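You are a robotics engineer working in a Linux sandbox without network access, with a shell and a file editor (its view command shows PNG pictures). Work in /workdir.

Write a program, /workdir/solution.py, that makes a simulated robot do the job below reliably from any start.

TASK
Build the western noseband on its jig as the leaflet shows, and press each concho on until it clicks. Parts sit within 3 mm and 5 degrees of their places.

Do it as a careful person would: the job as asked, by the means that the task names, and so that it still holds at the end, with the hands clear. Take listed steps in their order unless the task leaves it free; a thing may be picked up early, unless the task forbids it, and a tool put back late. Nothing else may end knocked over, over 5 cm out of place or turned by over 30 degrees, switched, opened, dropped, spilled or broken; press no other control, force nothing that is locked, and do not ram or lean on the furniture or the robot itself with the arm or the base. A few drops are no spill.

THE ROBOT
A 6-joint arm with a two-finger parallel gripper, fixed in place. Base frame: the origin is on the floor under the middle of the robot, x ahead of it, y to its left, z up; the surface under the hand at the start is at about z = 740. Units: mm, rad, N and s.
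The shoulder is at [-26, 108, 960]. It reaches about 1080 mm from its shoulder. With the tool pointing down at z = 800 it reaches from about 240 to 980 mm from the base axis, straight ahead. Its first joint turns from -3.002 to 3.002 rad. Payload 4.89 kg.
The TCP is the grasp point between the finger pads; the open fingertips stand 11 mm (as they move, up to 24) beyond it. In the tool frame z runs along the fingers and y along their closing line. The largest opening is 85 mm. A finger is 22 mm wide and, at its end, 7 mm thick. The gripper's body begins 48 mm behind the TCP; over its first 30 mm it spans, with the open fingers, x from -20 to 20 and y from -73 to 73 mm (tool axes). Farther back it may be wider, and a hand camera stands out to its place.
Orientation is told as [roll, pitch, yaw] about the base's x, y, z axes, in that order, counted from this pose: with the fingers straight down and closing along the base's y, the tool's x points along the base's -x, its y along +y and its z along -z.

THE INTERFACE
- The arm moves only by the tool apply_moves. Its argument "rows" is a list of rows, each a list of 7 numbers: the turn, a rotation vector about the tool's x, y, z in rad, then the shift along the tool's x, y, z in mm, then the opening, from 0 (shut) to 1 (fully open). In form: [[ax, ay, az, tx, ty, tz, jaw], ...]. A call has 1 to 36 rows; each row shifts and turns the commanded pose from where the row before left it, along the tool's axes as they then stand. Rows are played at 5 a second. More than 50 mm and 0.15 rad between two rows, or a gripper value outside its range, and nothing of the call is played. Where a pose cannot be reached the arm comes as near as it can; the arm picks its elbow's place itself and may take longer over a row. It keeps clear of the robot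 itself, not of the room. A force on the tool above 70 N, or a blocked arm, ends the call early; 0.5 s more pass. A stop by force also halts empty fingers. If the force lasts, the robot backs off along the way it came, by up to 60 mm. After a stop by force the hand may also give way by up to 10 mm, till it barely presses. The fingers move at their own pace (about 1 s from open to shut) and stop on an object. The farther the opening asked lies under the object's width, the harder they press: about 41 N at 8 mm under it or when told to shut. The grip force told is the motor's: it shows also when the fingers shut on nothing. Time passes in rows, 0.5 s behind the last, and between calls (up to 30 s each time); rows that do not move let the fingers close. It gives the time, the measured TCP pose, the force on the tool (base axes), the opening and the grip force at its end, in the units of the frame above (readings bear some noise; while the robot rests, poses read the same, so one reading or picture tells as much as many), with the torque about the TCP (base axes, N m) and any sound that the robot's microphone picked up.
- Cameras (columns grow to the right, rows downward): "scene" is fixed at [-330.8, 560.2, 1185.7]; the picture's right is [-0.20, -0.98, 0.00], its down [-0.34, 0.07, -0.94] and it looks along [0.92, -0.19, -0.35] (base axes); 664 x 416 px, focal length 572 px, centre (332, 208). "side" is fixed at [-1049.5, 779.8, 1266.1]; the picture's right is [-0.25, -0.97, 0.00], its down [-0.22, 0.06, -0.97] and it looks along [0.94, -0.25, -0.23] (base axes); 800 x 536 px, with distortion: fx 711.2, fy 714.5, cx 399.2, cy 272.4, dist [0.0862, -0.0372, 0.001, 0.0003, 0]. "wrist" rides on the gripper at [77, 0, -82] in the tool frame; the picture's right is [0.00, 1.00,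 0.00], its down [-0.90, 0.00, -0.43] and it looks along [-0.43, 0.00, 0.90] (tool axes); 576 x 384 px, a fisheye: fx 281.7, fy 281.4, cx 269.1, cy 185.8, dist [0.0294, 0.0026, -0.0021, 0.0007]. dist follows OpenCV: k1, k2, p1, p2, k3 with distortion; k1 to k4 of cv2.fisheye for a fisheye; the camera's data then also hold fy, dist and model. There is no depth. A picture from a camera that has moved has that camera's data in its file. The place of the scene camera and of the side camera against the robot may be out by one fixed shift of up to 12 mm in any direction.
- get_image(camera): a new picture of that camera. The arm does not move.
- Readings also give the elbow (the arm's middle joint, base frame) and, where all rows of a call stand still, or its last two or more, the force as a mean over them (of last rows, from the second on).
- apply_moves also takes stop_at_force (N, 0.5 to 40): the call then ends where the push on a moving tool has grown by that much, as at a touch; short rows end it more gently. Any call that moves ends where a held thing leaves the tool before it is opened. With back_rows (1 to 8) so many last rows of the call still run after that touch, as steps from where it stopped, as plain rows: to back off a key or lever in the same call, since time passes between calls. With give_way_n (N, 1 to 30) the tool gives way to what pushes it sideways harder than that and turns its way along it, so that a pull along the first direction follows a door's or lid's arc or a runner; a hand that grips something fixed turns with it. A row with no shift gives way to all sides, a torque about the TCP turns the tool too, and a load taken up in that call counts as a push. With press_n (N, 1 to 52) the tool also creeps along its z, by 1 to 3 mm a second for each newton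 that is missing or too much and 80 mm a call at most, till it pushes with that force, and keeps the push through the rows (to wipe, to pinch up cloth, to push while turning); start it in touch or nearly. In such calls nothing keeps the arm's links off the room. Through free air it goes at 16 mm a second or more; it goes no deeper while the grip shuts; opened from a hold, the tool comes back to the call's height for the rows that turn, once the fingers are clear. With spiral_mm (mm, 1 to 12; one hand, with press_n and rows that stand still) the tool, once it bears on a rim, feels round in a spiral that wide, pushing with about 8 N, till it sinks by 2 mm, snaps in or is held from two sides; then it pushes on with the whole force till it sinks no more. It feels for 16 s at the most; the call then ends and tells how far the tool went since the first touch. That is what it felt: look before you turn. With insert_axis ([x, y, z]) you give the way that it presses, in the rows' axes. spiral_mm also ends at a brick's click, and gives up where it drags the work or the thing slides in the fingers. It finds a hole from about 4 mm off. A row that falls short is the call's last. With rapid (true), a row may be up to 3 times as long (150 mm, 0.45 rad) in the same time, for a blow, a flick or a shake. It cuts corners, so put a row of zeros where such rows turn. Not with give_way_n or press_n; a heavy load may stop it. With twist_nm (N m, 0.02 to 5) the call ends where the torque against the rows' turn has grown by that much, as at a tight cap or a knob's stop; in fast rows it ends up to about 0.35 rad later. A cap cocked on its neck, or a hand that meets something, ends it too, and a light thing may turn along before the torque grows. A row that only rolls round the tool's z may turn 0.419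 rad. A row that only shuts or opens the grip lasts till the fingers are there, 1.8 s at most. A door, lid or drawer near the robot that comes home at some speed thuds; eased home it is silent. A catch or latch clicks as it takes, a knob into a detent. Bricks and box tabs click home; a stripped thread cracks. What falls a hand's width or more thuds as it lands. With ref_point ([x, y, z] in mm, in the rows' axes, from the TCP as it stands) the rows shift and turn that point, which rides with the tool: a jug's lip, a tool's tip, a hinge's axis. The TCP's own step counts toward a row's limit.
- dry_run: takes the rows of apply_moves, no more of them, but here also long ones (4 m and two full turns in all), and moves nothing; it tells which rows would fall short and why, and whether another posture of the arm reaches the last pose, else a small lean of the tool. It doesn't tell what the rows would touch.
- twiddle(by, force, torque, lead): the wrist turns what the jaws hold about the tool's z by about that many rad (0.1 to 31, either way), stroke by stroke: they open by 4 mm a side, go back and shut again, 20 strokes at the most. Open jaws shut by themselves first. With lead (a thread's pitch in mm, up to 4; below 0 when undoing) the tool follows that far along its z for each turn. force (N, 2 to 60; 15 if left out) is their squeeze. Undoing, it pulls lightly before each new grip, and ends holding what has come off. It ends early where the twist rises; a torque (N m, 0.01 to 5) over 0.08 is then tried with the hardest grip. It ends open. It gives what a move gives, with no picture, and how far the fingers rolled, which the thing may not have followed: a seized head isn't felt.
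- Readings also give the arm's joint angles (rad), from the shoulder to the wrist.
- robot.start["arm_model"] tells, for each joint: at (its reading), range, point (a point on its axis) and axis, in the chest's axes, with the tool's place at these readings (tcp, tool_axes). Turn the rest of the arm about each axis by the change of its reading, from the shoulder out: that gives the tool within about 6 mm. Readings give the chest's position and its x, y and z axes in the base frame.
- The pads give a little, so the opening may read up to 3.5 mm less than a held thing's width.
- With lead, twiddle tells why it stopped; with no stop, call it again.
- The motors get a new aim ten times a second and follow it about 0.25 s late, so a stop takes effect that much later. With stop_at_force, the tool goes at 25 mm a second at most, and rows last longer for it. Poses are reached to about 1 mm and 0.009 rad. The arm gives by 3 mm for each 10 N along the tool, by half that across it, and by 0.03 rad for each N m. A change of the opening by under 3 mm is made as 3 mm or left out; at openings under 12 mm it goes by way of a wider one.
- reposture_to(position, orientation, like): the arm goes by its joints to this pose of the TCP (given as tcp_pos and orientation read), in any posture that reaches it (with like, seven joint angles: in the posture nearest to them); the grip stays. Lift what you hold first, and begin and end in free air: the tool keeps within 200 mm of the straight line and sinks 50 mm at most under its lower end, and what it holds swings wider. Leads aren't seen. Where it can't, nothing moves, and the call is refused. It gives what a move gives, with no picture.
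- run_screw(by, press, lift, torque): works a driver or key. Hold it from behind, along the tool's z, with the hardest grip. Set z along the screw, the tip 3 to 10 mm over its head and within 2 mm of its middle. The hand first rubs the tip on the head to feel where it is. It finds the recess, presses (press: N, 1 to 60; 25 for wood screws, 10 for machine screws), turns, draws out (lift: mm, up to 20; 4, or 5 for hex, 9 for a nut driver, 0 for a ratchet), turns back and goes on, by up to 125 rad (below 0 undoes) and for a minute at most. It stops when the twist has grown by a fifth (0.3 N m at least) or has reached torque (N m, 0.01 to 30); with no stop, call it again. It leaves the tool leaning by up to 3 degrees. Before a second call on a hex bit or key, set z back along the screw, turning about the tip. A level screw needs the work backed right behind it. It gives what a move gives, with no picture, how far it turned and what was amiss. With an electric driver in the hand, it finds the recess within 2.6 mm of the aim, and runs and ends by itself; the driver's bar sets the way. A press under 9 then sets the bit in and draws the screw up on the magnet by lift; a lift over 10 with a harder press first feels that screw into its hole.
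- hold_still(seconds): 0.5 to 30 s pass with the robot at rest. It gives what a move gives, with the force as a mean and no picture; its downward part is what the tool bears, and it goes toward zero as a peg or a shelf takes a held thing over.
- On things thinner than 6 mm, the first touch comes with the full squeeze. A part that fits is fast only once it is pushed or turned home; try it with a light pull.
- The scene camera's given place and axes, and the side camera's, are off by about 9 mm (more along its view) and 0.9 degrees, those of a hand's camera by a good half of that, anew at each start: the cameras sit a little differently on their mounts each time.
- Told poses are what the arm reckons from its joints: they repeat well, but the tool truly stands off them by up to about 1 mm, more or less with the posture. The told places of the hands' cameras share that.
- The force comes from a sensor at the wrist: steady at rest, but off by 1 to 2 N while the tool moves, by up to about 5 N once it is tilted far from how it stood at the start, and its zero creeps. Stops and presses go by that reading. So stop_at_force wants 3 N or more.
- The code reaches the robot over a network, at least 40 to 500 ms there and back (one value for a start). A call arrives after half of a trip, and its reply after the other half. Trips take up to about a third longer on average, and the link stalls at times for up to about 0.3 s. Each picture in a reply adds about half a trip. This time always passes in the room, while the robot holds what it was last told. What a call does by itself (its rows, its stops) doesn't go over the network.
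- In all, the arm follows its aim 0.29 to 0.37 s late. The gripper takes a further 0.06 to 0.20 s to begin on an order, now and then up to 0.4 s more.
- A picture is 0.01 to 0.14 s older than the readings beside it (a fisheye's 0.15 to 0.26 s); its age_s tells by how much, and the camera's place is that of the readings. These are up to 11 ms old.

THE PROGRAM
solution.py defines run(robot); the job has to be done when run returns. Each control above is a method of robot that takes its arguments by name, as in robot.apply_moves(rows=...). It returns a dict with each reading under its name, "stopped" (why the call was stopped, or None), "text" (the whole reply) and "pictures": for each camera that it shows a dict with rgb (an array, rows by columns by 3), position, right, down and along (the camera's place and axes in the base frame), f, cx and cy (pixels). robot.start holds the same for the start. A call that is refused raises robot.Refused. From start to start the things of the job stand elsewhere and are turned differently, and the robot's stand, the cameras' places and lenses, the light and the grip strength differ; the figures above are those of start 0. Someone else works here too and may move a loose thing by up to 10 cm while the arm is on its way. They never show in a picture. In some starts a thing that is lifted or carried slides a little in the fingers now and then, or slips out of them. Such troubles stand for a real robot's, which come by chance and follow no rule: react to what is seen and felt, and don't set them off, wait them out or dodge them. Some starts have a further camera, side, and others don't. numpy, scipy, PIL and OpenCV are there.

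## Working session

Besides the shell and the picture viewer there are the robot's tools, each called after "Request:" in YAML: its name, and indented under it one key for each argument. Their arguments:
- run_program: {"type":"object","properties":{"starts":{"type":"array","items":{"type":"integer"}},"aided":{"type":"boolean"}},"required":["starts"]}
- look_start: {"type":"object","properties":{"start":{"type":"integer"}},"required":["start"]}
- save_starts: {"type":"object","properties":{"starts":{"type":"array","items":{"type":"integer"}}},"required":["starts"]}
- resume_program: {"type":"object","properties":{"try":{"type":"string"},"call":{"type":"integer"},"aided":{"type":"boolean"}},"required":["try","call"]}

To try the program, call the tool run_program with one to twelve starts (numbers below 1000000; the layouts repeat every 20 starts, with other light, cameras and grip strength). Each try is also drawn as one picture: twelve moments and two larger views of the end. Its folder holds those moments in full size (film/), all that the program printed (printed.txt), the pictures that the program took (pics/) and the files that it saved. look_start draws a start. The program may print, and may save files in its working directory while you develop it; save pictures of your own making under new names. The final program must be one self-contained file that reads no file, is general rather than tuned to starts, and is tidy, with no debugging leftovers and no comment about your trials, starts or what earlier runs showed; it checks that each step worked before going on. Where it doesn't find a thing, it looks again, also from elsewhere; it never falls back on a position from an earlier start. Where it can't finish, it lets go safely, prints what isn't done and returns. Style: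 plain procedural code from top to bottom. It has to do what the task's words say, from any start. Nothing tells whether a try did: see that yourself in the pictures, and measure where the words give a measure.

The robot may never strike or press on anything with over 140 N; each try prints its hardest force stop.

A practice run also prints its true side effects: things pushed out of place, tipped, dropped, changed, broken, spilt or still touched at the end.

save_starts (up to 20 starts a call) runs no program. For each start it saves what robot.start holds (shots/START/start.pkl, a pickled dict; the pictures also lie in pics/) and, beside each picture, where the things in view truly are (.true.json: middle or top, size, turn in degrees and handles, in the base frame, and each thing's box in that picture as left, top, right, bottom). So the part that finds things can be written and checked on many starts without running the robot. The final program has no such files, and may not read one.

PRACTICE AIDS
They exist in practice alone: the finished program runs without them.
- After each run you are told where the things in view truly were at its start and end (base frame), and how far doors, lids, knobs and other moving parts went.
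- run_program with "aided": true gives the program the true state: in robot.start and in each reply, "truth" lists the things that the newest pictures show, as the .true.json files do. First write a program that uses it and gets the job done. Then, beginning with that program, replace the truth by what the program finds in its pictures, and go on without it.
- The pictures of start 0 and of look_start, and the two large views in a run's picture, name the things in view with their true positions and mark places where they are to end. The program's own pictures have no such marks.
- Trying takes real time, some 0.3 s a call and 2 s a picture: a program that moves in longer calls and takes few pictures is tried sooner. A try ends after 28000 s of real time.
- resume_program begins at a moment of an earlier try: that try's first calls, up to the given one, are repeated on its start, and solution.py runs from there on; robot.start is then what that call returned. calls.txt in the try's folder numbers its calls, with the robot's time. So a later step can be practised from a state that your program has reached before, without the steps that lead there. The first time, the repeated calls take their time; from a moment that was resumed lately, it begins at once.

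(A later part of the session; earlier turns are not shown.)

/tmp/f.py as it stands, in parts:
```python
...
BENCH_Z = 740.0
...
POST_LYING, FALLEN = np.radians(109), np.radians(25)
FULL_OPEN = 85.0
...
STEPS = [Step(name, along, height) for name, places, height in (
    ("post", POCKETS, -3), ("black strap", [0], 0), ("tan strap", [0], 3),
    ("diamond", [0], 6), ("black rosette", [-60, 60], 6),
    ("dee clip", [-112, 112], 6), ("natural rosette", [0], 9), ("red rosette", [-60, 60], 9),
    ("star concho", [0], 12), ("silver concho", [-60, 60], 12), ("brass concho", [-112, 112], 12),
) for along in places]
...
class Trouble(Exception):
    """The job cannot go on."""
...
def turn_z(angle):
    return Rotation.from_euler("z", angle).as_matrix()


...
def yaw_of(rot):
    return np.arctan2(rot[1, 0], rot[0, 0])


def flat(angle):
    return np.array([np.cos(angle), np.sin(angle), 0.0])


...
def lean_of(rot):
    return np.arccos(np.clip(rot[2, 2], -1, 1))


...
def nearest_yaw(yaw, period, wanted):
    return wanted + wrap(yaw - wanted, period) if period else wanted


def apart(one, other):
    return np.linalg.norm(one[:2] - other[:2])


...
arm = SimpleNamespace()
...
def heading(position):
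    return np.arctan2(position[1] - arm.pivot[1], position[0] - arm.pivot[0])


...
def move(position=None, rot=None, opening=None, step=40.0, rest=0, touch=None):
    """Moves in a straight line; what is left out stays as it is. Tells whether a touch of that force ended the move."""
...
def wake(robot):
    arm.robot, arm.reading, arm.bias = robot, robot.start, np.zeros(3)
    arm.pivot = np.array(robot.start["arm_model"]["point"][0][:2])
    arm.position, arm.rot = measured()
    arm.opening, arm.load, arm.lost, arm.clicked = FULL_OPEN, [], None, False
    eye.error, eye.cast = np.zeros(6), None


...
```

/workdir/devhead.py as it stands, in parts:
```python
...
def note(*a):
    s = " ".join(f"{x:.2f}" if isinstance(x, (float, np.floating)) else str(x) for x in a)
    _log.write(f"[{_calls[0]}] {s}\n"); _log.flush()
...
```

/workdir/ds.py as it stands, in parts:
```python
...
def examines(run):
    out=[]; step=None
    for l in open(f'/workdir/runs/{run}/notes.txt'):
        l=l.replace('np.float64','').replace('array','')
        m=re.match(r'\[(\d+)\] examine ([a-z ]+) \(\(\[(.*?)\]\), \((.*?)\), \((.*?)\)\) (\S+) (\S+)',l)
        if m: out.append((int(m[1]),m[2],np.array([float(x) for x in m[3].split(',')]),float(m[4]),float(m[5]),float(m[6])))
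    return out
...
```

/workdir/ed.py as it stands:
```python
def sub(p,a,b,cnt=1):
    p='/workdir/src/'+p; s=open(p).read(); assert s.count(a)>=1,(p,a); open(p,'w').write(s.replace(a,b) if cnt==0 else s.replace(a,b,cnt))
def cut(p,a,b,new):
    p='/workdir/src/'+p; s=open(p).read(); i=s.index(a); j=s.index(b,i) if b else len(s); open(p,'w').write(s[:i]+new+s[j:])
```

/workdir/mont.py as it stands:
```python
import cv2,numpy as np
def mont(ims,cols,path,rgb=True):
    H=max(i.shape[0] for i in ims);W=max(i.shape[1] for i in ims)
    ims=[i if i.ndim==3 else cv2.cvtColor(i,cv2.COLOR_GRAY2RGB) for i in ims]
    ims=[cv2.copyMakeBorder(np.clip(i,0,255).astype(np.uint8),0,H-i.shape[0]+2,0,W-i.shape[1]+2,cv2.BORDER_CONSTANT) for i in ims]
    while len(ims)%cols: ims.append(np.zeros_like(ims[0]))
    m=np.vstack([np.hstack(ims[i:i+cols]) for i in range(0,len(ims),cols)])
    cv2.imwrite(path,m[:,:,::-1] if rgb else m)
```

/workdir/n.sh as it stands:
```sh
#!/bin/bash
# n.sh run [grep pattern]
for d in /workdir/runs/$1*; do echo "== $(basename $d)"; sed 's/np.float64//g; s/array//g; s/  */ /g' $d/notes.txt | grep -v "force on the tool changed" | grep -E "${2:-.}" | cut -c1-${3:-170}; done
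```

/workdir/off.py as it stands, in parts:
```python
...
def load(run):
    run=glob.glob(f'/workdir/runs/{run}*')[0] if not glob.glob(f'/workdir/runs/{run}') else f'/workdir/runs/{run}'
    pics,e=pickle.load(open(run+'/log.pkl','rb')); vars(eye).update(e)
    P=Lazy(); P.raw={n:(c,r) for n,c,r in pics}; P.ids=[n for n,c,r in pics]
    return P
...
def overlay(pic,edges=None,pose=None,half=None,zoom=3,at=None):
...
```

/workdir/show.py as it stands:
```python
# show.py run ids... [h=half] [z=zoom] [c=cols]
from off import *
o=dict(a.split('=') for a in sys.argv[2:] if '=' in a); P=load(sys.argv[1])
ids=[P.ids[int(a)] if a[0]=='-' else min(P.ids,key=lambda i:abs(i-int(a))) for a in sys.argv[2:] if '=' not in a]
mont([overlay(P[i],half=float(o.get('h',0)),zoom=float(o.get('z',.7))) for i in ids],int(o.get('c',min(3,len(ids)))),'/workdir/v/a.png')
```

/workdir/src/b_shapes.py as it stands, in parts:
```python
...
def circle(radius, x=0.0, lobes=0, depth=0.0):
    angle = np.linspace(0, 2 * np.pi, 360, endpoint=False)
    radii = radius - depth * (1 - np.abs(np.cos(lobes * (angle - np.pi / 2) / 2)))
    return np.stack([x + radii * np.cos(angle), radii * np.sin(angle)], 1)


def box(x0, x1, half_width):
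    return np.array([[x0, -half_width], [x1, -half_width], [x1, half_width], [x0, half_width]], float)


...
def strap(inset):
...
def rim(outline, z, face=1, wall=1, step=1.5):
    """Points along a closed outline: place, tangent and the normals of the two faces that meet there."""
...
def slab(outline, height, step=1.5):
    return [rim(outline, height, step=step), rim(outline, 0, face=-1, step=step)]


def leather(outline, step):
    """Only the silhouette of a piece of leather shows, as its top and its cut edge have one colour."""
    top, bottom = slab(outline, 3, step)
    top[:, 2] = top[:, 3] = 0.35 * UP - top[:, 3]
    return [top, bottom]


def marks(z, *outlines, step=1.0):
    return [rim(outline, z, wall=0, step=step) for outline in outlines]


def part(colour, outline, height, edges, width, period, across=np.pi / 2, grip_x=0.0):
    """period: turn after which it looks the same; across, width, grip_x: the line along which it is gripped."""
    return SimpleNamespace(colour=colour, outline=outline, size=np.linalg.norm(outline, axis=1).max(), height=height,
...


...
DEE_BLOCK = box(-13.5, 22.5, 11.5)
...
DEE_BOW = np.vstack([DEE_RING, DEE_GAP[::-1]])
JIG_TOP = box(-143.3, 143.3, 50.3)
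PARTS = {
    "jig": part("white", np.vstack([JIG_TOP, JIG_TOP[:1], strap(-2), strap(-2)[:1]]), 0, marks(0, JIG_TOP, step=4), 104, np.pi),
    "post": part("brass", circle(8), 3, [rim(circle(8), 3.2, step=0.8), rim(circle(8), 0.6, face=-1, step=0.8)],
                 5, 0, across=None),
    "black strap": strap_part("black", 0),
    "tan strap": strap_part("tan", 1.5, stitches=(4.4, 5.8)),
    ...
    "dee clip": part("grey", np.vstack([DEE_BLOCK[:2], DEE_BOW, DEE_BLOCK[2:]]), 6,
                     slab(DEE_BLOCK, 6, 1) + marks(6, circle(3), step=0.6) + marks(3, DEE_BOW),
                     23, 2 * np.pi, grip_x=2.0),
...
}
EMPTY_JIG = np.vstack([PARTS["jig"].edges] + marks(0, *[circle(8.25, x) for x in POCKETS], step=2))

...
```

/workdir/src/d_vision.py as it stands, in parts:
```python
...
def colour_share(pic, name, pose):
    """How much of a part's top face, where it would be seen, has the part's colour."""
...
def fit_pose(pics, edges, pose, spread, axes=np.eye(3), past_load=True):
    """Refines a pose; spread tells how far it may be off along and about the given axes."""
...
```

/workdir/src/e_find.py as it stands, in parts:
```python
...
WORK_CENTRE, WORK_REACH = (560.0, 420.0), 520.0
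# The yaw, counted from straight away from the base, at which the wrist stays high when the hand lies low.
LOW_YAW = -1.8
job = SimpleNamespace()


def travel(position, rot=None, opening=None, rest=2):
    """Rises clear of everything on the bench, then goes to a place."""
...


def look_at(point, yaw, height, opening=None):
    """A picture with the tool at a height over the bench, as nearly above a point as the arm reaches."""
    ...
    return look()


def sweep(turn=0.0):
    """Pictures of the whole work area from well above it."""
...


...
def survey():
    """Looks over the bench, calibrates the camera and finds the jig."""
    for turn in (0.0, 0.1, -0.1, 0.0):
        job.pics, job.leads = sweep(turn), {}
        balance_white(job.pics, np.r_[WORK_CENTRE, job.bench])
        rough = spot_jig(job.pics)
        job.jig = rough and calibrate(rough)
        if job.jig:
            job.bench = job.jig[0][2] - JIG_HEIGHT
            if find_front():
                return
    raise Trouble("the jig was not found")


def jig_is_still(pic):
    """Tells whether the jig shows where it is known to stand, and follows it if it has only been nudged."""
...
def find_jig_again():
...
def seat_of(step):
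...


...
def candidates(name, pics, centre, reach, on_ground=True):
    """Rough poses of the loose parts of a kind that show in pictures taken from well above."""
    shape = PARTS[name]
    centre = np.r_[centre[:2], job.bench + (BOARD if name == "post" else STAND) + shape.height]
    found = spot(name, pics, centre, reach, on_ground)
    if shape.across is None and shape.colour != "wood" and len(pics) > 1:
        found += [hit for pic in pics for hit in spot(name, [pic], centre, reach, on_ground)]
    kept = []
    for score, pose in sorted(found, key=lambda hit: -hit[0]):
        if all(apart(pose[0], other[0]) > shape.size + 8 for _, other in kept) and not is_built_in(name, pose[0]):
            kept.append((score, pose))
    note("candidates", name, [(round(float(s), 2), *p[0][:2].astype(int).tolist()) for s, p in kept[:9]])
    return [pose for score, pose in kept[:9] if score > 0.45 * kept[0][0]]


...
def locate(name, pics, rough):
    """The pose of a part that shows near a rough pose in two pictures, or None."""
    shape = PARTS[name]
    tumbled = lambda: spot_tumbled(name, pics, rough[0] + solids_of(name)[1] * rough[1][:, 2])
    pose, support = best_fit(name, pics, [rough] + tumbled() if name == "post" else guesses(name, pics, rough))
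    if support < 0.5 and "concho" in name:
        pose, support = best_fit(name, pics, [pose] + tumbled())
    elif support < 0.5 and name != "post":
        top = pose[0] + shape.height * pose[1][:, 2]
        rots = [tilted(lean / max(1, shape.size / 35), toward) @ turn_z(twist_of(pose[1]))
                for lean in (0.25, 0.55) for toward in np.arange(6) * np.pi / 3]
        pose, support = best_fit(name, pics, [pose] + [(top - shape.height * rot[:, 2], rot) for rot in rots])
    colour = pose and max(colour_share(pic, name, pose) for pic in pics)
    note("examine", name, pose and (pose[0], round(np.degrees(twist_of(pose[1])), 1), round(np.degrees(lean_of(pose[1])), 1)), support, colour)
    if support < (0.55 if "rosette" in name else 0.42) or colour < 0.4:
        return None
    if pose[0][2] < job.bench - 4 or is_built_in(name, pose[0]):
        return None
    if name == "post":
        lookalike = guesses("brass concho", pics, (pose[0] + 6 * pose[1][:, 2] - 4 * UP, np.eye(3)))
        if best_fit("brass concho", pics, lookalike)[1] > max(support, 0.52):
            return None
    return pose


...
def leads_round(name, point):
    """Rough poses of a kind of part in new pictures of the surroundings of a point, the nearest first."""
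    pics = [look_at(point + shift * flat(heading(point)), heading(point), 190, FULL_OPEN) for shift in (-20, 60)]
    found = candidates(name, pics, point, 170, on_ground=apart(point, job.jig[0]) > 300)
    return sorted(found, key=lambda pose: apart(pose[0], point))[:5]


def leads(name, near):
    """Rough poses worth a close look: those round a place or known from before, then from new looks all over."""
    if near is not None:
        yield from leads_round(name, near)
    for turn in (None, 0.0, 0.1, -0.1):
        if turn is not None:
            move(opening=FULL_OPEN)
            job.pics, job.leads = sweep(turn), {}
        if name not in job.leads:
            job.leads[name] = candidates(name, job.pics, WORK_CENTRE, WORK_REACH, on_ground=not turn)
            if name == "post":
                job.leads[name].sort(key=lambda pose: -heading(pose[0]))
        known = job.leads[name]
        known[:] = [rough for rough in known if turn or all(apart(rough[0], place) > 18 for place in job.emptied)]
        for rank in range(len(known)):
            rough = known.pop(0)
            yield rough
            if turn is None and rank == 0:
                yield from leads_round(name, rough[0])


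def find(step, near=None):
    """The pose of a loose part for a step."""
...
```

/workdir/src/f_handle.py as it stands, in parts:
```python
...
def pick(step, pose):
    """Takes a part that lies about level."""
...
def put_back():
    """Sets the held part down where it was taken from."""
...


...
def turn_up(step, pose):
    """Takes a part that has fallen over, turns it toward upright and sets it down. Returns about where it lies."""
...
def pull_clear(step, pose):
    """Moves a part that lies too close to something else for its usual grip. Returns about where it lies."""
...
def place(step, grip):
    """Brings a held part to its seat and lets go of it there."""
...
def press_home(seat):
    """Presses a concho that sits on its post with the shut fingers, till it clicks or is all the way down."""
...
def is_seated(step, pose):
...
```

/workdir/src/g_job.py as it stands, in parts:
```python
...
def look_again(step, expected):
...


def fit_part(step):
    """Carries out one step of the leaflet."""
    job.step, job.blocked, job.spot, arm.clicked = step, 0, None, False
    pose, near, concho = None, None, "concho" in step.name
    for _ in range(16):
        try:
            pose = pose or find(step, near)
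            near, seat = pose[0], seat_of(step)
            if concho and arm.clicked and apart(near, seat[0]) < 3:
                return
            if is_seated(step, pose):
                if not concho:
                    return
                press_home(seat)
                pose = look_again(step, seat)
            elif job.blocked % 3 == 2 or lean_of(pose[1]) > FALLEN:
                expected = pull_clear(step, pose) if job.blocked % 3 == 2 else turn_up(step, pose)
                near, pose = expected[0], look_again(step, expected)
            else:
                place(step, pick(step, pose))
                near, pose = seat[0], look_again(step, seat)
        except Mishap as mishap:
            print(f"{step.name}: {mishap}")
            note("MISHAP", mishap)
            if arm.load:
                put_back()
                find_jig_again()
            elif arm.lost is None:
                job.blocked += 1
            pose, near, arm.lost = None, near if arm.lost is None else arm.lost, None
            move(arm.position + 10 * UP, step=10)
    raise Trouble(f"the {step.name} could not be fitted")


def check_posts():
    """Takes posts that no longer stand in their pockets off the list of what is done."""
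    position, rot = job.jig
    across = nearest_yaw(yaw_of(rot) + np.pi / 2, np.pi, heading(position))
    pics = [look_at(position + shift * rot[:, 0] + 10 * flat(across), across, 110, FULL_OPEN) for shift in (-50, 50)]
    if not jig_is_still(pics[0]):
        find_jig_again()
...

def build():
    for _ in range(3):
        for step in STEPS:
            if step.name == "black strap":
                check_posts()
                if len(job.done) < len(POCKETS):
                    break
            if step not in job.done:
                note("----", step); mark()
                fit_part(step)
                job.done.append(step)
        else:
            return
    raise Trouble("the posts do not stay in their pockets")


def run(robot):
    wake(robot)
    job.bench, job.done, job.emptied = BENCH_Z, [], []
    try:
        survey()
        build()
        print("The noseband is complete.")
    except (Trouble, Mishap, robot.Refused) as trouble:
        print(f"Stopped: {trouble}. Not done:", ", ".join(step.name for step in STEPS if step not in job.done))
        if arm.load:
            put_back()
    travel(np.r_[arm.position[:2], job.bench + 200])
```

```bash
cd /workdir; python3 steps.py 028; ./n.sh 028_start84 'natural' 200 | tail -32
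```

```text
== 028_start83
32 post 38 : z10 g DROP@-112,-40 z1 g z18
95 post 37 : z10 g DROP@-22,-208 z10 g z18
132 post 49 : z9L110 g UP z0 g z18
181 post 66 : z17L74 z16L76 z16L74 x z9 g z18
272 tan strap 104 : z21 g DROP@38,7 z30L9 g !missed z22L5 g !missed z22L5 g z24 g z26
376 diamond 103 : z19 g DROP@-1,0 z2 !in z3 !in z3 g UP z11 g z28
504 black rosette 41 : z16L16 g DROP@5,137 z15L15 g z27
569 dee clip 41 : z19 g DROP@4,-190 z10 g z27
631 red rosette 53 : z18 g DROP@-73,-41 z1 g !missed z1 g z31
684 red rosette 57 : z18 g DROP@64,169 z10 !in z10 g z31
741 star concho 112 : x x x x z29L77 g !missed x x x x x z18 g DROP@0,0 z27 g z35 z34
853 silver concho 74 : z18 g DROP@-36,34 x x z1 !in z1 g z35 z34
927 silver concho 152 : z18 g DROP@61,-1 x x z8L180 !in z8L180 !in z8L180 g UP z17L180 g UP z23L93 g UP z9 g z35 z34
== 028_start84
32 post 65 : z8L110 g UP z9 g DROP@-101,40 z0 g z17
119 post 38 : z10 g DROP@-2,84 z0 g z17
157 post 64 : z9 g DROP@50,37 z10L110 g UP z9 g z17
221 post 146 : z16L77 z16L77 z16L75 x z16L74 z13L22 z8L110 g UP z9 g DROP@117,-1 z9L108 g UP z9 g z17
367 black strap 40 : z19 g DROP@-24,71 z24L6 g z20
407 tan strap 44 : z20 g !slipped z19L12 g z25
474 black rosette 38 : z17 g DROP@-60,0 z27 g z26
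512 black rosette 40 : z17 g DROP@74,336 z16L20 g z26
576 dee clip 40 : z18 g DROP@70,169 z11L22 g z27
616 natural rosette 219 : z18 z18 x x x x x x x x x x x x z18 x x x x x x x x z18 x x x x x x x x z18 x x x x x x x x
== 028_start86
55 post 48 : z8L110 g UP z0 g z17
125 post 41 : z9 g DROP@60,5 z20 g z17
253 diamond 104 : z19 g DROP@103,-9 z16L32 g !missed z14L25 g !missed z14L20 g UP z1 g z28
357 black rosette 20 : z17 g DROP@-60,0 z27
377 black rosette 43 : z17 g DROP@59,-2 z34L21 g z27
420 dee clip 43 : z18 g DROP@-124,-3 z17L14 g z27
486 natural rosette 37 : z18 g DROP@-15,0 z35L20 g z30
523 red rosette 38 : z18 g DROP@-38,-1 z33L12 g z31
561 red rosette 42 : z18 g DROP@18,-1 z33 g z30
603 star concho 46 : z17 g DROP@231,-139 z15L19 g z35 z33
649 silver concho 78 : z17 g DROP@-60,-1 x x x z33L12 g z37L13 g z34 z34
727 silver concho 57 : z18 g DROP@78,-8 x x x z20 g z35 z34
784 brass concho 127 : z17 g DROP@12,-39 z7L180 g UP z11L95 g UP z8L180 g UP z13L88 g UP z-0 g z34 z33
911 brass concho 46 : z16 g DROP@182,-45 z8 g z35 z34
[676] examine natural rosette (([734.25, 336.19, 758.15]), (13.4), (0.0)) 0.01 1.00
[693] candidates natural rosette [(0.64, 416, 604), (0.39, 767, 367), (0.38, 458, 597), (0.37, 570, 183), (0.36, 755, 18), (0.35, 275, 760), (0.35, 518, 651), (0.34, 344, 829), (0.34, 939, 210)]
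[697] examine natural rosette (([416.48, 605.18, 757.6 ]), (14.9), (0.0)) 0.53 1.00
[701] examine natural rosette (([767.65, 385.11, 748.79]), (5.0), (0.0)) 0.15 1.00
[705] examine natural rosette (([454.08, 583.03, 763.8 ]), (10.9), (0.0)) 0.06 1.00
[709] examine natural rosette (([573.23, 190.54, 751.12]), (15.8), (0.0)) 0.17 1.00
[713] examine natural rosette (([757.36, 10.31, 743.54]), (14.2), (0.0)) 0.14 1.00
[717] examine natural rosette (([273.8 , 762.97, 755.94]), (13.8), (0.0)) 0.09 1.00
[721] examine natural rosette (([522.33, 659.01, 748.22]), (25.4), (0.0)) 0.17 1.00
[725] examine natural rosette (([343.73, 841.33, 746.21]), (23.9), (0.0)) 0.16 1.00
[729] examine natural rosette (([949.83, 206.47, 746.11]), (5.4), (0.0)) 0.14 1.00
[746] candidates natural rosette [(0.62, 416, 604), (0.42, 764, 381), (0.41, 455, 588), (0.38, 572, 186), (0.35, 755, 22), (0.35, 516, 652), (0.35, 315, 463), (0.35, 252, 742), (0.34, 341, 831)]
[750] examine natural rosette (([416.36, 605.07, 757.99]), (-5.0), (0.0)) 0.51 1.00
[754] examine natural rosette (([771.91, 387.6 , 741.61]), (15.1), (0.0)) 0.16 1.00
[758] examine natural rosette (([451.85, 588.92, 758.83]), (24.9), (0.0)) 0.12 1.00
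[762] examine natural rosette (([575.6 , 191.48, 745.21]), (14.8), (0.0)) 0.17 1.00
[766] examine natural rosette (([757.71, 10.1 , 743.02]), (14.7), (0.0)) 0.15 1.00
[770] examine natural rosette (([522.19, 660.76, 746.13]), (14.7), (0.0)) 0.14 1.00
[774] examine natural rosette (([326.01, 464.74, 746.4 ]), (15.4), (0.0)) 0.14 1.00
[778] examine natural rosette (([250.33, 746.79, 747.48]), (6.8), (0.0)) 0.08 1.00
[782] examine natural rosette (([341.81, 841.22, 746.12]), (15.0), (0.0)) 0.16 1.00
[799] candidates natural rosette [(0.59, 416, 604), (0.39, 765, 375), (0.38, 756, 15), (0.38, 467, 589), (0.38, 570, 181), (0.36, 276, 760), (0.36, 347, 828), (0.34, 513, 654), (0.34, 816, 72)]
[803] examine natural rosette (([416.43, 605.19, 757.63]), (14.8), (0.0)) 0.52 1.00
[807] examine natural rosette (([767.4 , 385.5 , 749.49]), (4.9), (0.0)) 0.14 1.00
[811] examine natural rosette (([757.56, 10.53, 743.6 ]), (14.7), (0.0)) 0.14 1.00
[815] examine natural rosette (([453.56, 584.93, 762.53]), (8.9), (0.0)) 0.09 1.00
[819] examine natural rosette (([575.51, 191.13, 745.91]), (15.3), (0.0)) 0.17 1.00
[823] examine natural rosette (([275.06, 761.37, 757.41]), (4.4), (0.0)) 0.07 1.00
[827] examine natural rosette (([343.5 , 841.02, 746.54]), (4.5), (0.0)) 0.15 1.00
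[831] examine natural rosette (([523.48, 660.8 , 746.66]), (4.1), (0.0)) 0.16 1.00
[835] examine natural rosette (([817.26, 74.85, 747.39]), (7.0), (0.0)) 0.10 1.00
[835] PRINT Stopped: no natural rosette was found. Not done: natural rosette, red rosette, red rosette, star concho, silver concho, silver concho, brass concho, brass concho
```

```bash
cd /workdir; ./n.sh 028_start83 . 200 | awk -F'[][]' '$2>=741 && $2<=830' | grep -v "felt" | head -40; python3 show.py 028_start84 695 697 h=110 z=2 c=2
```

```text
[741] examine red rosette (([643.53, 296.27, 771.01]), (-115.9), (0.0)) 0.68 1.00
[741] seated? [-0.64 0.17 1.11] -0.64 0.00
[741] ---- Step(name='star concho', along=0, height=12)
[741] candidates star concho [(1.0, 817, 271), (1.0, 393, 698), (0.91, 757, 133), (0.76, 437, 547), (0.76, 359, 622), (0.68, 601, 607), (0.66, 440, 770), (0.63, 676, 487), (0.61, 892, 81)]
[745] examine star concho (([831.04, 278.06, 744.65]), (-7.2), (0.0)) 0.22 0.73
[749] candidates star concho [(0.97, 763, 143), (0.76, 912, 308), (0.65, 838, 152), (0.6, 986, 225), (0.53, 673, 441), (0.52, 678, 268), (0.52, 888, 204), (0.49, 725, 364), (0.47, 733, 392)]
[753] examine star concho (([896.92, 206.61, 747.14]), (15.6), (0.0)) 0.20 0.83
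[757] examine star concho (([917.57, 312.25, 751.66]), (4.1), (0.0)) 0.18 0.96
[761] examine star concho (([842.73, 150.23, 750.55]), (55.5), (0.0)) 0.33 0.95
[765] examine star concho (([707.02, 349.94, 768.8 ]), (47.1), (77.0)) 0.46 1.00
[773] clear spot [372.67 554.05 745.4 ] 59.80 True
[778] gripped star concho [709.68 348.33 790.44] o[-0.004, 0.004, 2.78] F[-1.3, -2.1, 3.8] w0.0/16.6 [709.53 348.98 788.59] None
[779] PRINT star concho: the fingers missed the part
[779] MISHAP the fingers missed the part
[785] candidates star concho [(0.52, 684, 280), (0.48, 733, 400), (0.48, 660, 427), (0.47, 608, 316), (0.46, 692, 480), (0.46, 616, 339), (0.46, 755, 448), (0.45, 667, 261), (0.45, 647, 217)]
[789] examine star concho (([736.15, 384.63, 766.61]), (-52.2), (123.4)) 0.22 1.00
[793] examine star concho (([680.98, 298.92, 764.27]), (-3.9), (85.2)) 0.33 1.00
[797] examine star concho (([665.09, 429.02, 758.62]), (15.1), (0.0)) 0.20 0.82
[801] examine star concho (([623.92, 347.9 , 751. ]), (34.7), (0.0)) 0.30 0.71
[805] examine star concho (([666.02, 264.48, 758.64]), (7.1), (0.0)) 0.18 0.88
[809] examine star concho (([764.69, 141.71, 757.73]), (25.6), (0.0)) 0.75 0.98
[814] gripped star concho [765.12 141.85 782.17] o[0.0, -0.002, -1.433] F[-1.3, -0.3, 0.3] w31.5/27.2 [764.69 141.71 782.4 ] None
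[817] DROP star concho [668.82 349.45 812.37] [ 0.48 0.39 51.47]
[817] PRINT star concho: dropped on purpose
[817] MISHAP dropped on purpose
[822] candidates star concho [(0.64, 687, 316), (0.49, 736, 408), (0.49, 662, 250), (0.48, 610, 324), (0.48, 660, 428), (0.48, 676, 271), (0.45, 647, 406), (0.45, 725, 372), (0.45, 754, 448)]
[826] examine star concho (([685.04, 316.4 , 766.87]), (6.9), (0.0)) 0.71 0.98
```

View /workdir/v/a.png

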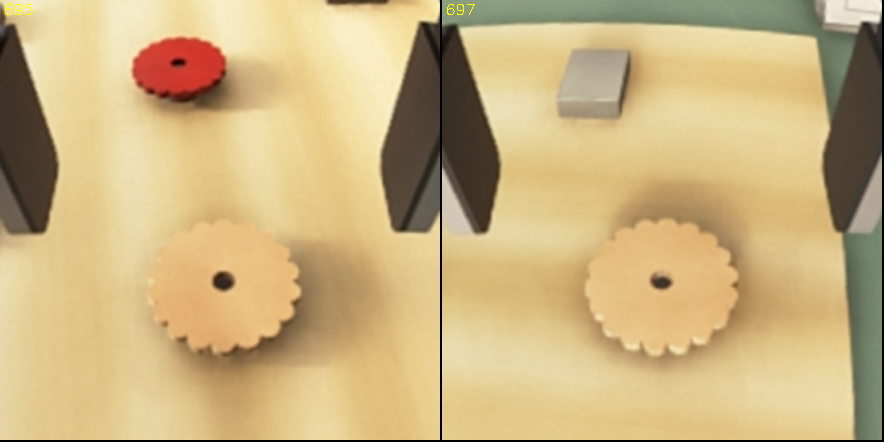

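```bash
cd /workdir; cat > sup.py <<'E'
import glob,re,collections,sys
import numpy as np
D=collections.defaultdict(list)
for d in sorted(glob.glob('runs/0*')):
    if int(d[5:8])<int(sys.argv[1]): continue
    try: L=[l.replace('np.float64','').replace('array','') for l in open(d+'/notes.txt')]
    except: continue
    for i,l in enumerate(L):
        m=re.search(r'\[(\d+)\] examine (.*?) \(\(\[(.*?)\]\), \((.*?)\), \((.*?)\)\) (\S+) (\S+)',l)
        if m: D[m[2]].append((float(m[6]),float(m[7]),float(m[5]),d[5:],m[1],[round(float(x)) for x in m[3].split(',')]))
for n,v in D.items():
    v=[x for x in v if x[1]>=0.4]
    for lab,w in (('level',[x for x in v if x[2]<20]),('tumbled',[x for x in v if x[2]>=20])):
        if w: print(f'{n:16s}{lab:8s}',' '.join(f'{c:3d}' for c in np.histogram([x[0] for x in w],np.arange(0.15,0.91,0.05))[0]))
print(' '*24,' '.join(f'{c:3.0f}' for c in np.arange(15,90,5)))
if len(sys.argv)>2:
  for n,v in D.items():
    for x in v:
        if x[1]>=0.4 and 0.36<x[0]<0.52 and n!='post': print(n,x)
E
python3 sup.py 15 1
```

```text
post            level      0   0   0   1   2   0   0   3  80 137  71  41   6   0   0
post            tumbled    0   0   1   1   1   5   4   5  29  13   5   0   1   1   0
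black strap     level      0   0   0   0   0   0   0   0   0   0   1  10  28  14   1
tan strap       level      0   0   0   0   0   0   0   1   4  38  18  10   0   0   0
diamond         level      0   0   0   0   0   0   0   0   3   2  10   9  25   2   0
diamond         tumbled    0   0   0   0   0   0   0   1   1   1   0   1   0   0   0
black rosette   level      0   0   0   0   0   0   0   0   0   2   6  17  42  28   1
black rosette   tumbled    0   0   0   0   0   0   0   0   0   0   0   1   0   0   0
dee clip        level      0   0   0   0   0   2   2  23  49  20   0   0   0   0   0
dee clip        tumbled    0   0   0   0   0   0   0   0   1   0   0   0   0   0   0
natural rosette level     13   0   0   0   0   0   0   5   3   8   6   6   5  10   4
natural rosette tumbled    0   0   0   0   0   0   0   0   0   0   0   0   0   1   0
red rosette     level      0   0   0   0   0   0   0   0   0   7  30  16  22  14   2
star concho     level      2   3   1   1   0   0   0   0   0   4  26  22   3   0   0
star concho     tumbled    0   1   0   1   0   0   1   0   0   0   0   0   0   0   0
silver concho   level      0   2   2   0   0   0   0   1   0  12  71  27   1   0   0
silver concho   tumbled    2   0   0   3   1   0   0   1   0   0   3   0   1   0   0
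brass concho    level      0   0   0   0   0   0   0   2  31  54  16   1   0   0   0
brass concho    tumbled    0   0   0   0   0   0   1   0   2   3  13   0   0   0   0
                          15  20  25  30  35  40  45  50  55  60  65  70  75  80  85
dee clip (0.51, 0.65, 0.0, '017_start43', '350', [356, 628, 759])
dee clip (0.47, 0.67, 0.0, '017_start50', '436', [320, 592, 759])
dee clip (0.51, 0.65, 0.0, '020_start61', '328', [284, 769, 759])
dee clip (0.5, 0.65, 0.0, '020_start65', '317', [398, 584, 759])
dee clip (0.51, 0.65, 0.0, '021_start68', '301', [396, 655, 759])
dee clip (0.45, 0.67, 0.0, '023_start77', '272', [178, 733, 758])
dee clip (0.45, 0.67, 0.0, '023_start77', '297', [256, 655, 759])
dee clip (0.51, 0.65, 0.0, '028_start84', '556', [326, 585, 759])
natural rosette (0.51, 1.0, 0.0, '028_start84', '750', [416, 605, 758])
star concho (0.46, 1.0, 77.0, '028_start83', '765', [707, 350, 769])
silver concho (0.38, 0.99, 180.0, '028_start86', '679', [615, 492, 772])
silver concho (0.51, 1.0, 11.5, '028_start86', '683', [591, 476, 773])
brass concho (0.46, 0.71, 88.0, '028_start86', '864', [444, 456, 753])
```

```bash
cd /workdir; cat > t29.py <<'E'
from off import *
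P=load('023_start77'); job.bench=740; job.done=[]
i=P.ids.index(272); pics=[P[P.ids[i-1]],P[272]]
pose=locate('dee clip',pics,(np.array([178,733,758.]),turn_z(np.radians(-45))))
ims=[overlay(p,PARTS['dee clip'].edges,pose,half=60,zoom=4,at=pose[0]+pose[1]@[12,0,0]) for p in pics]
mont(ims,2,'v/a.png')
E
python3 t29.py
```

```text
examine dee clip (array([177.88, 732.57, 758.47]), np.float64(-46.1), np.float64(0.0)) 0.45 0.67
```

View /workdir/v/a.png

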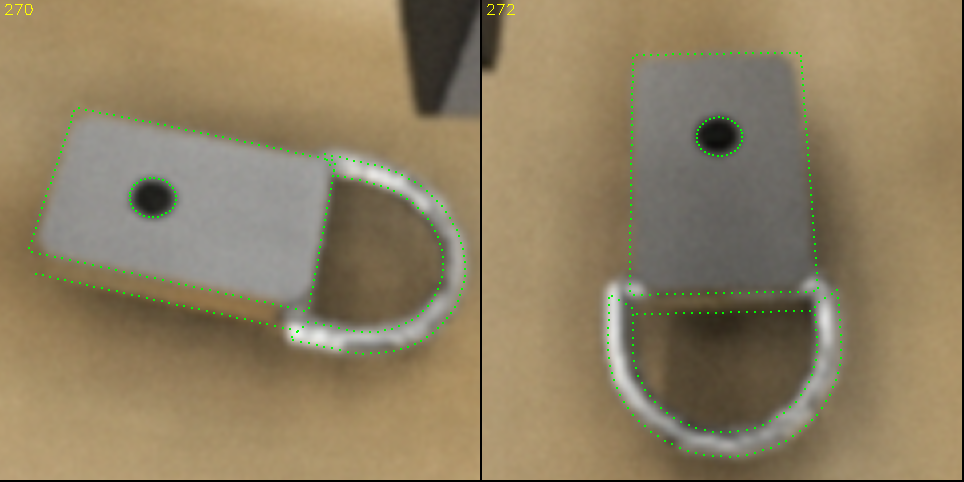

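```bash
cd /workdir; cat > t30.py <<'E'
from off import *
import re
job.bench=740; job.done=[]
def model(b,z=6):
    return np.vstack([rim(box(-13.5+b,22.5-b,11.5-b),z,step=1),rim(DEE_BLOCK,0,face=-1,step=1)]+marks(6,circle(3),step=0.6)+marks(3,DEE_BOW))
for run in ('023_start77','023_start74','023_start78','021_start68','020_start65','017_start50','028_start84','028_start86'):
    P=load(run)
    L=[l.replace('np.float64','').replace('array','') for l in open(f'runs/{run}/notes.txt')]
    for l in [l for l in L if 'examine dee' in l][:2]:
        m=re.search(r'\[(\d+)\] examine (.*?) \(\(\[(.*?)\]\), \((.*?)\), \((.*?)\)\) (\S+) (\S+)',l)
        i=P.ids.index(int(m[1])); pics=[P[P.ids[i-1]],P[P.ids[i]]]
        pose=np.array([float(x) for x in m[3].split(',')]),turn_z(np.radians(float(m[4])))
        out=[]
        for b in (0,0.3,0.5,0.7,1.0):
            p,s=fit_pose(pics,model(b),pose,[1,1,1,0,0,0.03]); out.append(f'{s.min():.2f}/{p[0][2]:.1f}')
        print(run,m[1],*out)
E
python3 t30.py
```

```text
023_start77 272 0.45/758.5 0.52/758.8 0.55/759.0 0.54/759.1 0.48/759.3
023_start77 293 0.59/767.0 0.60/767.1 0.54/767.4 0.49/767.8 0.46/768.3
023_start74 288 0.55/757.7 0.60/757.8 0.60/757.9 0.59/758.1 0.55/758.4
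023_start74 309 0.59/765.7 0.62/766.2 0.60/766.4 0.56/766.6 0.50/767.2
023_start78 297 0.54/757.9 0.61/758.3 0.62/758.4 0.59/758.5 0.51/758.8
023_start78 313 0.59/766.7 0.67/766.9 0.67/767.1 0.62/767.2 0.55/767.6
021_start68 301 0.51/759.2 0.57/759.8 0.61/760.0 0.60/760.1 0.54/760.3
021_start68 321 0.57/767.1 0.62/767.3 0.61/767.5 0.58/767.8 0.52/768.0
020_start65 317 0.50/758.6 0.58/758.9 0.60/759.1 0.57/759.2 0.49/759.3
020_start65 336 0.58/767.5 0.64/767.4 0.63/767.5 0.59/767.7 0.53/768.2
017_start50 412 0.60/759.5 0.69/759.7 0.69/759.8 0.66/760.1 0.58/760.5
017_start50 432 0.54/768.5 0.59/768.5 0.59/768.6 0.56/768.7 0.48/769.0
028_start84 556 0.51/758.6 0.59/759.0 0.62/759.2 0.63/759.3 0.57/759.6
028_start84 576 0.55/767.3 0.65/767.5 0.65/767.6 0.61/767.8 0.53/768.3
028_start86 424 0.60/758.5 0.69/758.7 0.71/758.9 0.68/759.0 0.59/759.1
028_start86 442 0.33/756.5 0.38/757.1 0.40/757.1 0.39/757.2 0.42/756.6
```

```bash
cd /workdir; cat > sup2.py <<'E'
import glob,re,collections,sys
import numpy as np
D=collections.defaultdict(list)
F=lambda s:[float(x) for x in re.findall(r'-?\d+\.?\d*',s)]
for d in sorted(glob.glob('runs/0*')):
    if int(d[5:8])<int(sys.argv[1]): continue
    try: L=[l.replace('np.float64','').replace('array','') for l in open(d+'/notes.txt')]
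    except: continue
    name='-'
    for l in L:
        c,t=l.split('] ',1) if '] ' in l else ('','')
        tag=(d[5:],c[1:])
        if '----' in t: name=re.search(r"name='(.*?)'",t)[1]
        elif t.startswith('jig again'): D['jig again'].append((min(F(t)[4:]),*tag))
        elif t.startswith('jig ['): 
            f=F(t); D['jig support'].append((f[-1],*tag,name)); D['jig shift'].append((-round(abs(f[1])+112*abs(np.radians(f[3])),2),*tag,name)); D['jig along'].append((-abs(f[0]),*tag,name))
        elif t.startswith('in hand'): f=F(t); D['hand '+name].append((f[7+int(f[0])],*tag))
        elif t.startswith('calibration'): D['calib'].append((min(F(t)[4:]),*tag))
        elif t.startswith('front'): f=F(t)[0]; D['front yes' if f>2 else 'front no'].append((f if f>2 else -f,*tag))
        elif t.startswith('post check'): D['post check'].append((F(t)[1],*tag)); D['post colour'].append((F(t)[2],*tag))
        elif t.startswith('seated?'): f=F(t); D['seat z '+name].append((-abs(f[2]),*tag)); D['seat xy'].append((-round(np.hypot(*f[:2]),2),*tag,name)); D['seat twist'].append((-abs(f[3]),*tag,name))
for k,v in sorted(D.items()):
    v.sort(); print(f'{k:22s} n={len(v):3d} med {v[len(v)//2][0]:.2f} worst:',*[f"{x[0]:.2f}({x[1][:3]}/{x[1][9:]}@{x[2]})" for x in v[:4]])
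E
python3 sup2.py 21
```

```text
calib                  n= 16 med 0.85 worst: 0.73(023/74@30) 0.75(021/74@30) 0.77(023/79@30) 0.77(028/86@30)
front no               n=  2 med -1.01 worst: -1.03(028/84@32) -1.01(021/68@32)
front yes              n= 14 med 13.11 worst: 6.73(024/82@32) 7.74(023/79@32) 9.24(021/72@32) 11.38(024/89@32)
hand black rosette     n= 26 med 0.80 worst: 0.76(021/73@262) 0.76(021/73@286) 0.76(023/74@273) 0.77(023/79@245)
hand black strap       n= 13 med 0.87 worst: 0.82(021/73@191) 0.82(028/84@399) 0.84(021/68@191) 0.85(023/77@162)
hand brass concho      n= 22 med 0.67 worst: 0.61(021/61@488) 0.62(023/77@494) 0.63(023/74@513) 0.63(028/86@892)
hand dee clip          n= 25 med 0.66 worst: 0.59(023/77@282) 0.63(021/61@326) 0.64(021/68@310) 0.64(021/74@402)
hand diamond           n= 12 med 0.80 worst: 0.75(023/77@211) 0.76(021/73@241) 0.76(028/84@463) 0.78(021/74@264)
hand natural rosette   n= 11 med 0.82 worst: 0.75(028/86@514) 0.78(023/77@330) 0.81(021/73@352) 0.82(021/61@349)
hand post              n= 80 med 0.59 worst: 0.43(023/77@90) 0.44(023/77@44) 0.44(023/77@67) 0.45(021/74@145)
hand red rosette       n= 22 med 0.73 worst: 0.67(023/79@406) 0.68(023/77@354) 0.69(028/83@676) 0.70(023/74@368)
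hand silver concho     n= 23 med 0.74 worst: 0.46(028/86@691) 0.69(023/77@429) 0.69(028/86@711) 0.71(023/77@463)
hand star concho       n= 11 med 0.73 worst: 0.68(023/77@399) 0.70(028/86@632) 0.72(021/74@518) 0.72(023/74@416)
hand tan strap         n= 15 med 0.60 worst: 0.54(028/86@242) 0.55(021/73@218) 0.57(023/74@207) 0.57(023/79@196)
jig again              n=  2 med 0.75 worst: 0.72(021/61@158) 0.75(021/72@569)
jig along              n=286 med -0.12 worst: -2.52(021/72@561) -1.06(023/78@137) -0.98(023/78@238) -0.88(028/86@632)
jig shift              n=286 med -0.29 worst: -1.55(028/86@32) -1.53(023/74@32) -1.29(023/79@32) -1.22(028/86@691)
jig support            n=286 med 0.90 worst: 0.63(021/74@195) 0.65(023/74@181) 0.70(023/74@32) 0.72(023/74@207)
post check             n= 70 med 0.67 worst: 0.59(021/72@200) 0.59(021/75@176) 0.60(021/68@174) 0.60(023/74@166)
post colour            n= 70 med 0.99 worst: 0.90(023/77@146) 0.90(023/77@146) 0.91(023/77@146) 0.95(021/72@200)
seat twist             n=259 med -0.08 worst: -6.63(028/86@702) -4.89(023/79@327) -4.37(028/84@494) -2.66(021/68@448)
seat xy                n=259 med -0.48 worst: -4.22(028/86@702) -1.73(021/68@228) -1.27(023/77@199) -1.18(021/74@275)
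seat z black rosette   n= 25 med -0.24 worst: -0.67(021/61@290) -0.63(021/61@266) -0.63(021/72@310) -0.58(028/83@504)
seat z black strap     n= 13 med -0.33 worst: -0.54(021/75@202) -0.52(021/68@201) -0.50(021/61@191) -0.40(021/73@200)
seat z brass concho    n= 22 med -1.25 worst: -2.06(023/78@521) -2.06(023/78@551) -2.04(028/83@1102) -2.04(028/86@948)
seat z dee clip        n= 25 med -0.49 worst: -1.46(021/72@357) -1.36(021/61@337) -1.15(021/68@346) -1.08(021/73@319)
seat z diamond         n= 12 med -1.57 worst: -1.83(021/61@244) -1.76(021/72@288) -1.66(023/78@247) -1.64(021/68@250)
seat z natural rosette n= 11 med -0.98 worst: -1.59(021/68@367) -1.49(028/83@631) -1.18(021/73@363) -1.08(021/72@404)
seat z post            n= 80 med -0.18 worst: -0.86(023/74@142) -0.77(023/74@54) -0.74(028/84@157) -0.71(021/74@176)
seat z red rosette     n= 22 med -0.82 worst: -1.59(028/86@561) -1.28(021/72@428) -1.21(021/61@383) -1.21(021/68@415)
seat z silver concho   n= 23 med -1.65 worst: -4.33(028/86@702) -2.53(023/78@456) -2.47(028/83@918) -2.33(023/79@471)
seat z star concho     n= 11 med -1.66 worst: -2.38(028/83@845) -2.24(028/86@640) -2.05(023/78@424) -2.04(023/79@441)
seat z tan strap       n= 15 med -2.00 worst: -2.41(022/75@260) -2.38(021/72@250) -2.29(022/75@276) -2.23(023/79@207)
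```

```bash
cd /workdir; grep -B2 -h "MISHAP the jig" runs/0*/notes.txt | sed 's/np.float64//g; s/array//g; s/  */ /g' | grep "jig \[" | head; grep -l "MISHAP the jig" runs/0*/notes.txt; ./n.sh 021_start74 "jig \[" 100 | head -30; python3 show.py 021_start74 195 z=1.3
```

```text
== 021_start74
[46] jig [ 0.14 -0.18 0. ] -0.09 [0.95]
[82] jig [ 0.03 -0.18 0. ] -0.08 [0.91]
[103] jig [-0.74 -0.12 0. ] -0.06 [0.91]
[145] jig [-0.2 -0.08 0. ] -0.05 [0.87]
[168] jig [-0.03 0.02 0. ] -0.06 [0.95]
[180] jig [0.09 0.27 0. ] -0.11 [0.92]
[195] jig [-0. 0.09 0. ] -0.07 [0.63]
[241] jig [ 0.05 -0.1 0. ] 0.00 [0.82]
[264] jig [0.76 0.13 0. ] -0.17 [0.79]
[289] jig [ 0.21 -0.05 0. ] -0.02 [0.91]
[313] jig [-0.26 -0.1 0. ] 0.17 [0.88]
[322] jig [-0.11 -0.06 0. ] 0.14 [0.87]
[339] jig [-0.06 -0.11 0. ] 0.13 [0.91]
[377] jig [-0.32 0.16 0. ] -0.15 [0.81]
[402] jig [-0.42 0.14 0. ] 0.05 [0.82]
[425] jig [ 0. -0.01 0. ] -0.01 [0.84]
[448] jig [0.09 0.01 0. ] 0.10 [0.85]
[471] jig [-0.01 0.14 0. ] 0.11 [0.79]
[494] jig [ 0.04 -0.29 0. ] 0.18 [0.84]
[518] jig [0.83 0.17 0. ] -0.14 [0.82]
[552] jig [0.1 0.45 0. ] 0.16 [0.82]
[585] jig [-0.08 -0.32 0. ] 0.16 [0.86]
[610] jig [-0. 0.05 0. ] -0.02 [0.9]
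[636] jig [ 0. -0.18 0. ] 0.01 [0.88]
```

View /workdir/v/a.png

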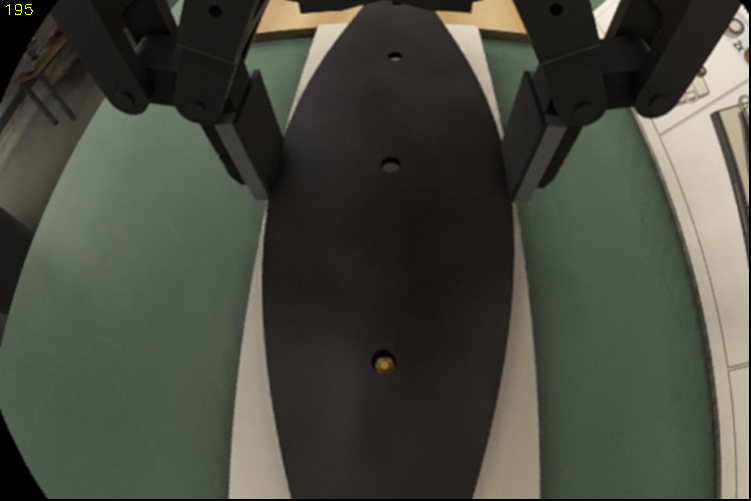

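```bash
cd /workdir; cat > e2.py <<'E'
from ed import *
sub('b_shapes.py' if 'slab(DEE_BLOCK, 6, 1)' in open('src/b_shapes.py').read() else 'a_head.py',
 'slab(DEE_BLOCK, 6, 1) + marks(6, circle(3), step=0.6) + marks(3, DEE_BOW),',
 '[rim(box(-13.1, 22.1, 11.1), 6, step=1), rim(DEE_BLOCK, 0, face=-1, step=1)]\n                     + marks(6, circle(3), step=0.6) + marks(3, DEE_BOW),')
E
python3 e2.py; grep -n "def slab\|slab(\|JIG_TOP\|def part" src/*.py
```

```text
src/b_shapes.py:39:def slab(outline, height, step=1.5):
src/b_shapes.py:45:    top, bottom = slab(outline, 3, step)
src/b_shapes.py:54:def part(colour, outline, height, edges, width, period, across=np.pi / 2, grip_x=0.0):
src/b_shapes.py:83:JIG_TOP = box(-143.3, 143.3, 50.3)
src/b_shapes.py:85:    "jig": part("white", np.vstack([JIG_TOP, JIG_TOP[:1], strap(-2), strap(-2)[:1]]), 0, marks(0, JIG_TOP, step=4), 104, np.pi),
```

```bash
cd /workdir; cat > e3.py <<'E'
from ed import *
cut('b_shapes.py','def slab(','def leather','')
sub('b_shapes.py','top, bottom = slab(outline, 3, step)','top, bottom = rim(outline, 3, step=step), rim(outline, 0, face=-1, step=step)')
sub('b_shapes.py','''    "jig": part("white", np.vstack([JIG_TOP, JIG_TOP[:1], strap(-2), strap(-2)[:1]]), 0, marks(0, JIG_TOP, step=4), 104, np.pi),''',
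'''    "jig": part("white", JIG_MARGIN, 0, marks(0, JIG_TOP, step=2), 104, np.pi),''')
sub('b_shapes.py','JIG_TOP = box(-143.3, 143.3, 50.3)\n','JIG_TOP = box(-143.3, 143.3, 50.3)\nJIG_MARGIN = np.vstack([JIG_TOP, JIG_TOP[:1], strap(-2), strap(-2)[:1]])\n')
sub('b_shapes.py','EMPTY_JIG = np.vstack([PARTS["jig"].edges] + marks','EMPTY_JIG = np.vstack(marks(0, JIG_TOP, step=4) + marks')
# acceptance
sub('e_find.py','LOW_YAW = -1.8\n','''LOW_YAW = -1.8
# The share of a part's edges that has to show: more where other things look like it, less where its edges are faint.
LEAST_SUPPORT = {"black rosette": 0.55, "red rosette": 0.55, "star concho": 0.48, "silver concho": 0.48,
                 "natural rosette": 0.33, "dee clip": 0.38}
''')
sub('e_find.py','if support < (0.55 if "rosette" in name else 0.42) or colour < 0.4:','if support < job.strictness * LEAST_SUPPORT.get(name, 0.42) or colour < 0.4 * job.strictness:')
sub('e_find.py','''            job.pics, job.leads = sweep(turn), {}
        if name not in''','''            job.pics, job.leads, job.strictness = sweep(turn), {}, 0.8 if turn else 1.0
        if name not in''')
# leads round a place: by score and distance
sub('e_find.py','''    """Rough poses of the loose parts of a kind that show in pictures taken from well above."""''',
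'''    """The loose parts of a kind that seem to show in pictures taken from well above, as (score, rough pose)."""''')
sub('e_find.py','return [pose for score, pose in kept[:9] if score > 0.45 * kept[0][0]]','return [hit for hit in kept[:9] if hit[0] > 0.45 * kept[0][0]]')
sub('e_find.py','''surroundings of a point, the nearest first."""''','''surroundings of a point, the likeliest first."""''')
sub('e_find.py','return sorted(found, key=lambda pose: apart(pose[0], point))[:5]','''found.sort(key=lambda hit: apart(hit[1][0], point) / 400 - hit[0])
    return [pose for _, pose in found[:5]]''')
sub('e_find.py','job.leads[name] = candidates(name, job.pics, WORK_CENTRE, WORK_REACH, on_ground=not turn)',
 'job.leads[name] = [pose for _, pose in candidates(name, job.pics, WORK_CENTRE, WORK_REACH, not turn)]')
cut('g_job.py','def fit_part','def build','''def fit_part(step):
    """Carries out one step of the leaflet."""
    job.step, job.blocked, job.spot, job.strictness, arm.clicked = step, 0, None, 1.0, False
    pose, near, concho = None, None, "concho" in step.name
    for _ in range(20):
        try:
            if arm.load:
                put_back()
                find_jig_again()
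            pose = pose or find(step, near)
            near, seat = pose[0], seat_of(step)
            if concho and arm.clicked and apart(near, seat[0]) < 3:
                return
            if is_seated(step, pose):
                if not concho:
                    return
                press_home(seat)
                pose = look_again(step, seat)
            elif job.blocked % 3 == 2 or lean_of(pose[1]) > FALLEN:
                expected = pull_clear(step, pose) if job.blocked % 3 == 2 else turn_up(step, pose)
                near, pose = expected[0], look_again(step, expected)
            else:
                place(step, pick(step, pose))
                near, pose = seat[0], look_again(step, seat)
        except Mishap as mishap:
            print(f"{step.name}: {mishap}")
            note("MISHAP", mishap)
            pose = None
            if arm.lost is not None:
                near, arm.lost = arm.lost, None
                move(opening=PARTS[step.name].width + 14, rest=1)
            elif not arm.load:
                job.blocked += 1
    raise Trouble(f"the {step.name} could not be fitted")


def check_posts():
    """Takes posts that no longer stand in their pockets off the list of what is done."""
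    for _ in range(2):
        position, rot = job.jig
        across = nearest_yaw(yaw_of(rot) + np.pi / 2, np.pi, heading(position))
        pics = [look_at(position + shift * rot[:, 0] + 10 * flat(across), across, 110, FULL_OPEN) for shift in (-50, 50)]
        if jig_is_still(pics[0]):
            break
        find_jig_again()
    for step in list(job.done):
        pic = pics[step.along > 0]
        pose, support = fit_pose([pic], post_edges, seat_of(step), [0.7, 0.7, 0, 0, 0, 0])
        note("post check", step.along, support, colour_share(pic, "post", pose))
        if support[0] < 0.35 or colour_share(pic, "post", pose) < 0.4:
            job.step = step
            pose = look_again(step, seat_of(step))
            if not (pose and is_seated(step, pose)):
                job.done.remove(step)


''')
cut('g_job.py','def run(robot)',None,'''def withdraw():
    """Sets down whatever is still held and lifts the hand clear."""
    for _ in range(3):
        try:
            if arm.load:
                put_back()
            travel(np.r_[arm.position[:2], job.bench + 200])
            return
        except (Mishap, arm.robot.Refused) as trouble:
            print(f"While withdrawing: {trouble}")


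def run(robot):
    wake(robot)
    job.bench, job.done, job.emptied = BENCH_Z, [], []
    try:
        survey()
        build()
        print("The noseband is complete.")
    except (Trouble, Mishap, robot.Refused) as trouble:
        print(f"Stopped: {trouble}. Not done:", ", ".join(step.name for step in STEPS if step not in job.done))
    withdraw()
''')
E
python3 e3.py; ./build.sh xdrop.py; grep -n "candidates(" src/*.py
```

```text
built
src/d_vision.py:241:def edge_candidates(pic, pixels, normals, span):
src/d_vision.py:273:            place, strength = edge_candidates(pic, pixels[shown], normals[shown], span)
src/e_find.py:140:def candidates(name, pics, centre, reach, on_ground=True):
src/e_find.py:224:    found = candidates(name, pics, point, 170, on_ground=apart(point, job.jig[0]) > 300)
src/e_find.py:238:            job.leads[name] = [pose for _, pose in candidates(name, job.pics, WORK_CENTRE, WORK_REACH, not turn)]
```

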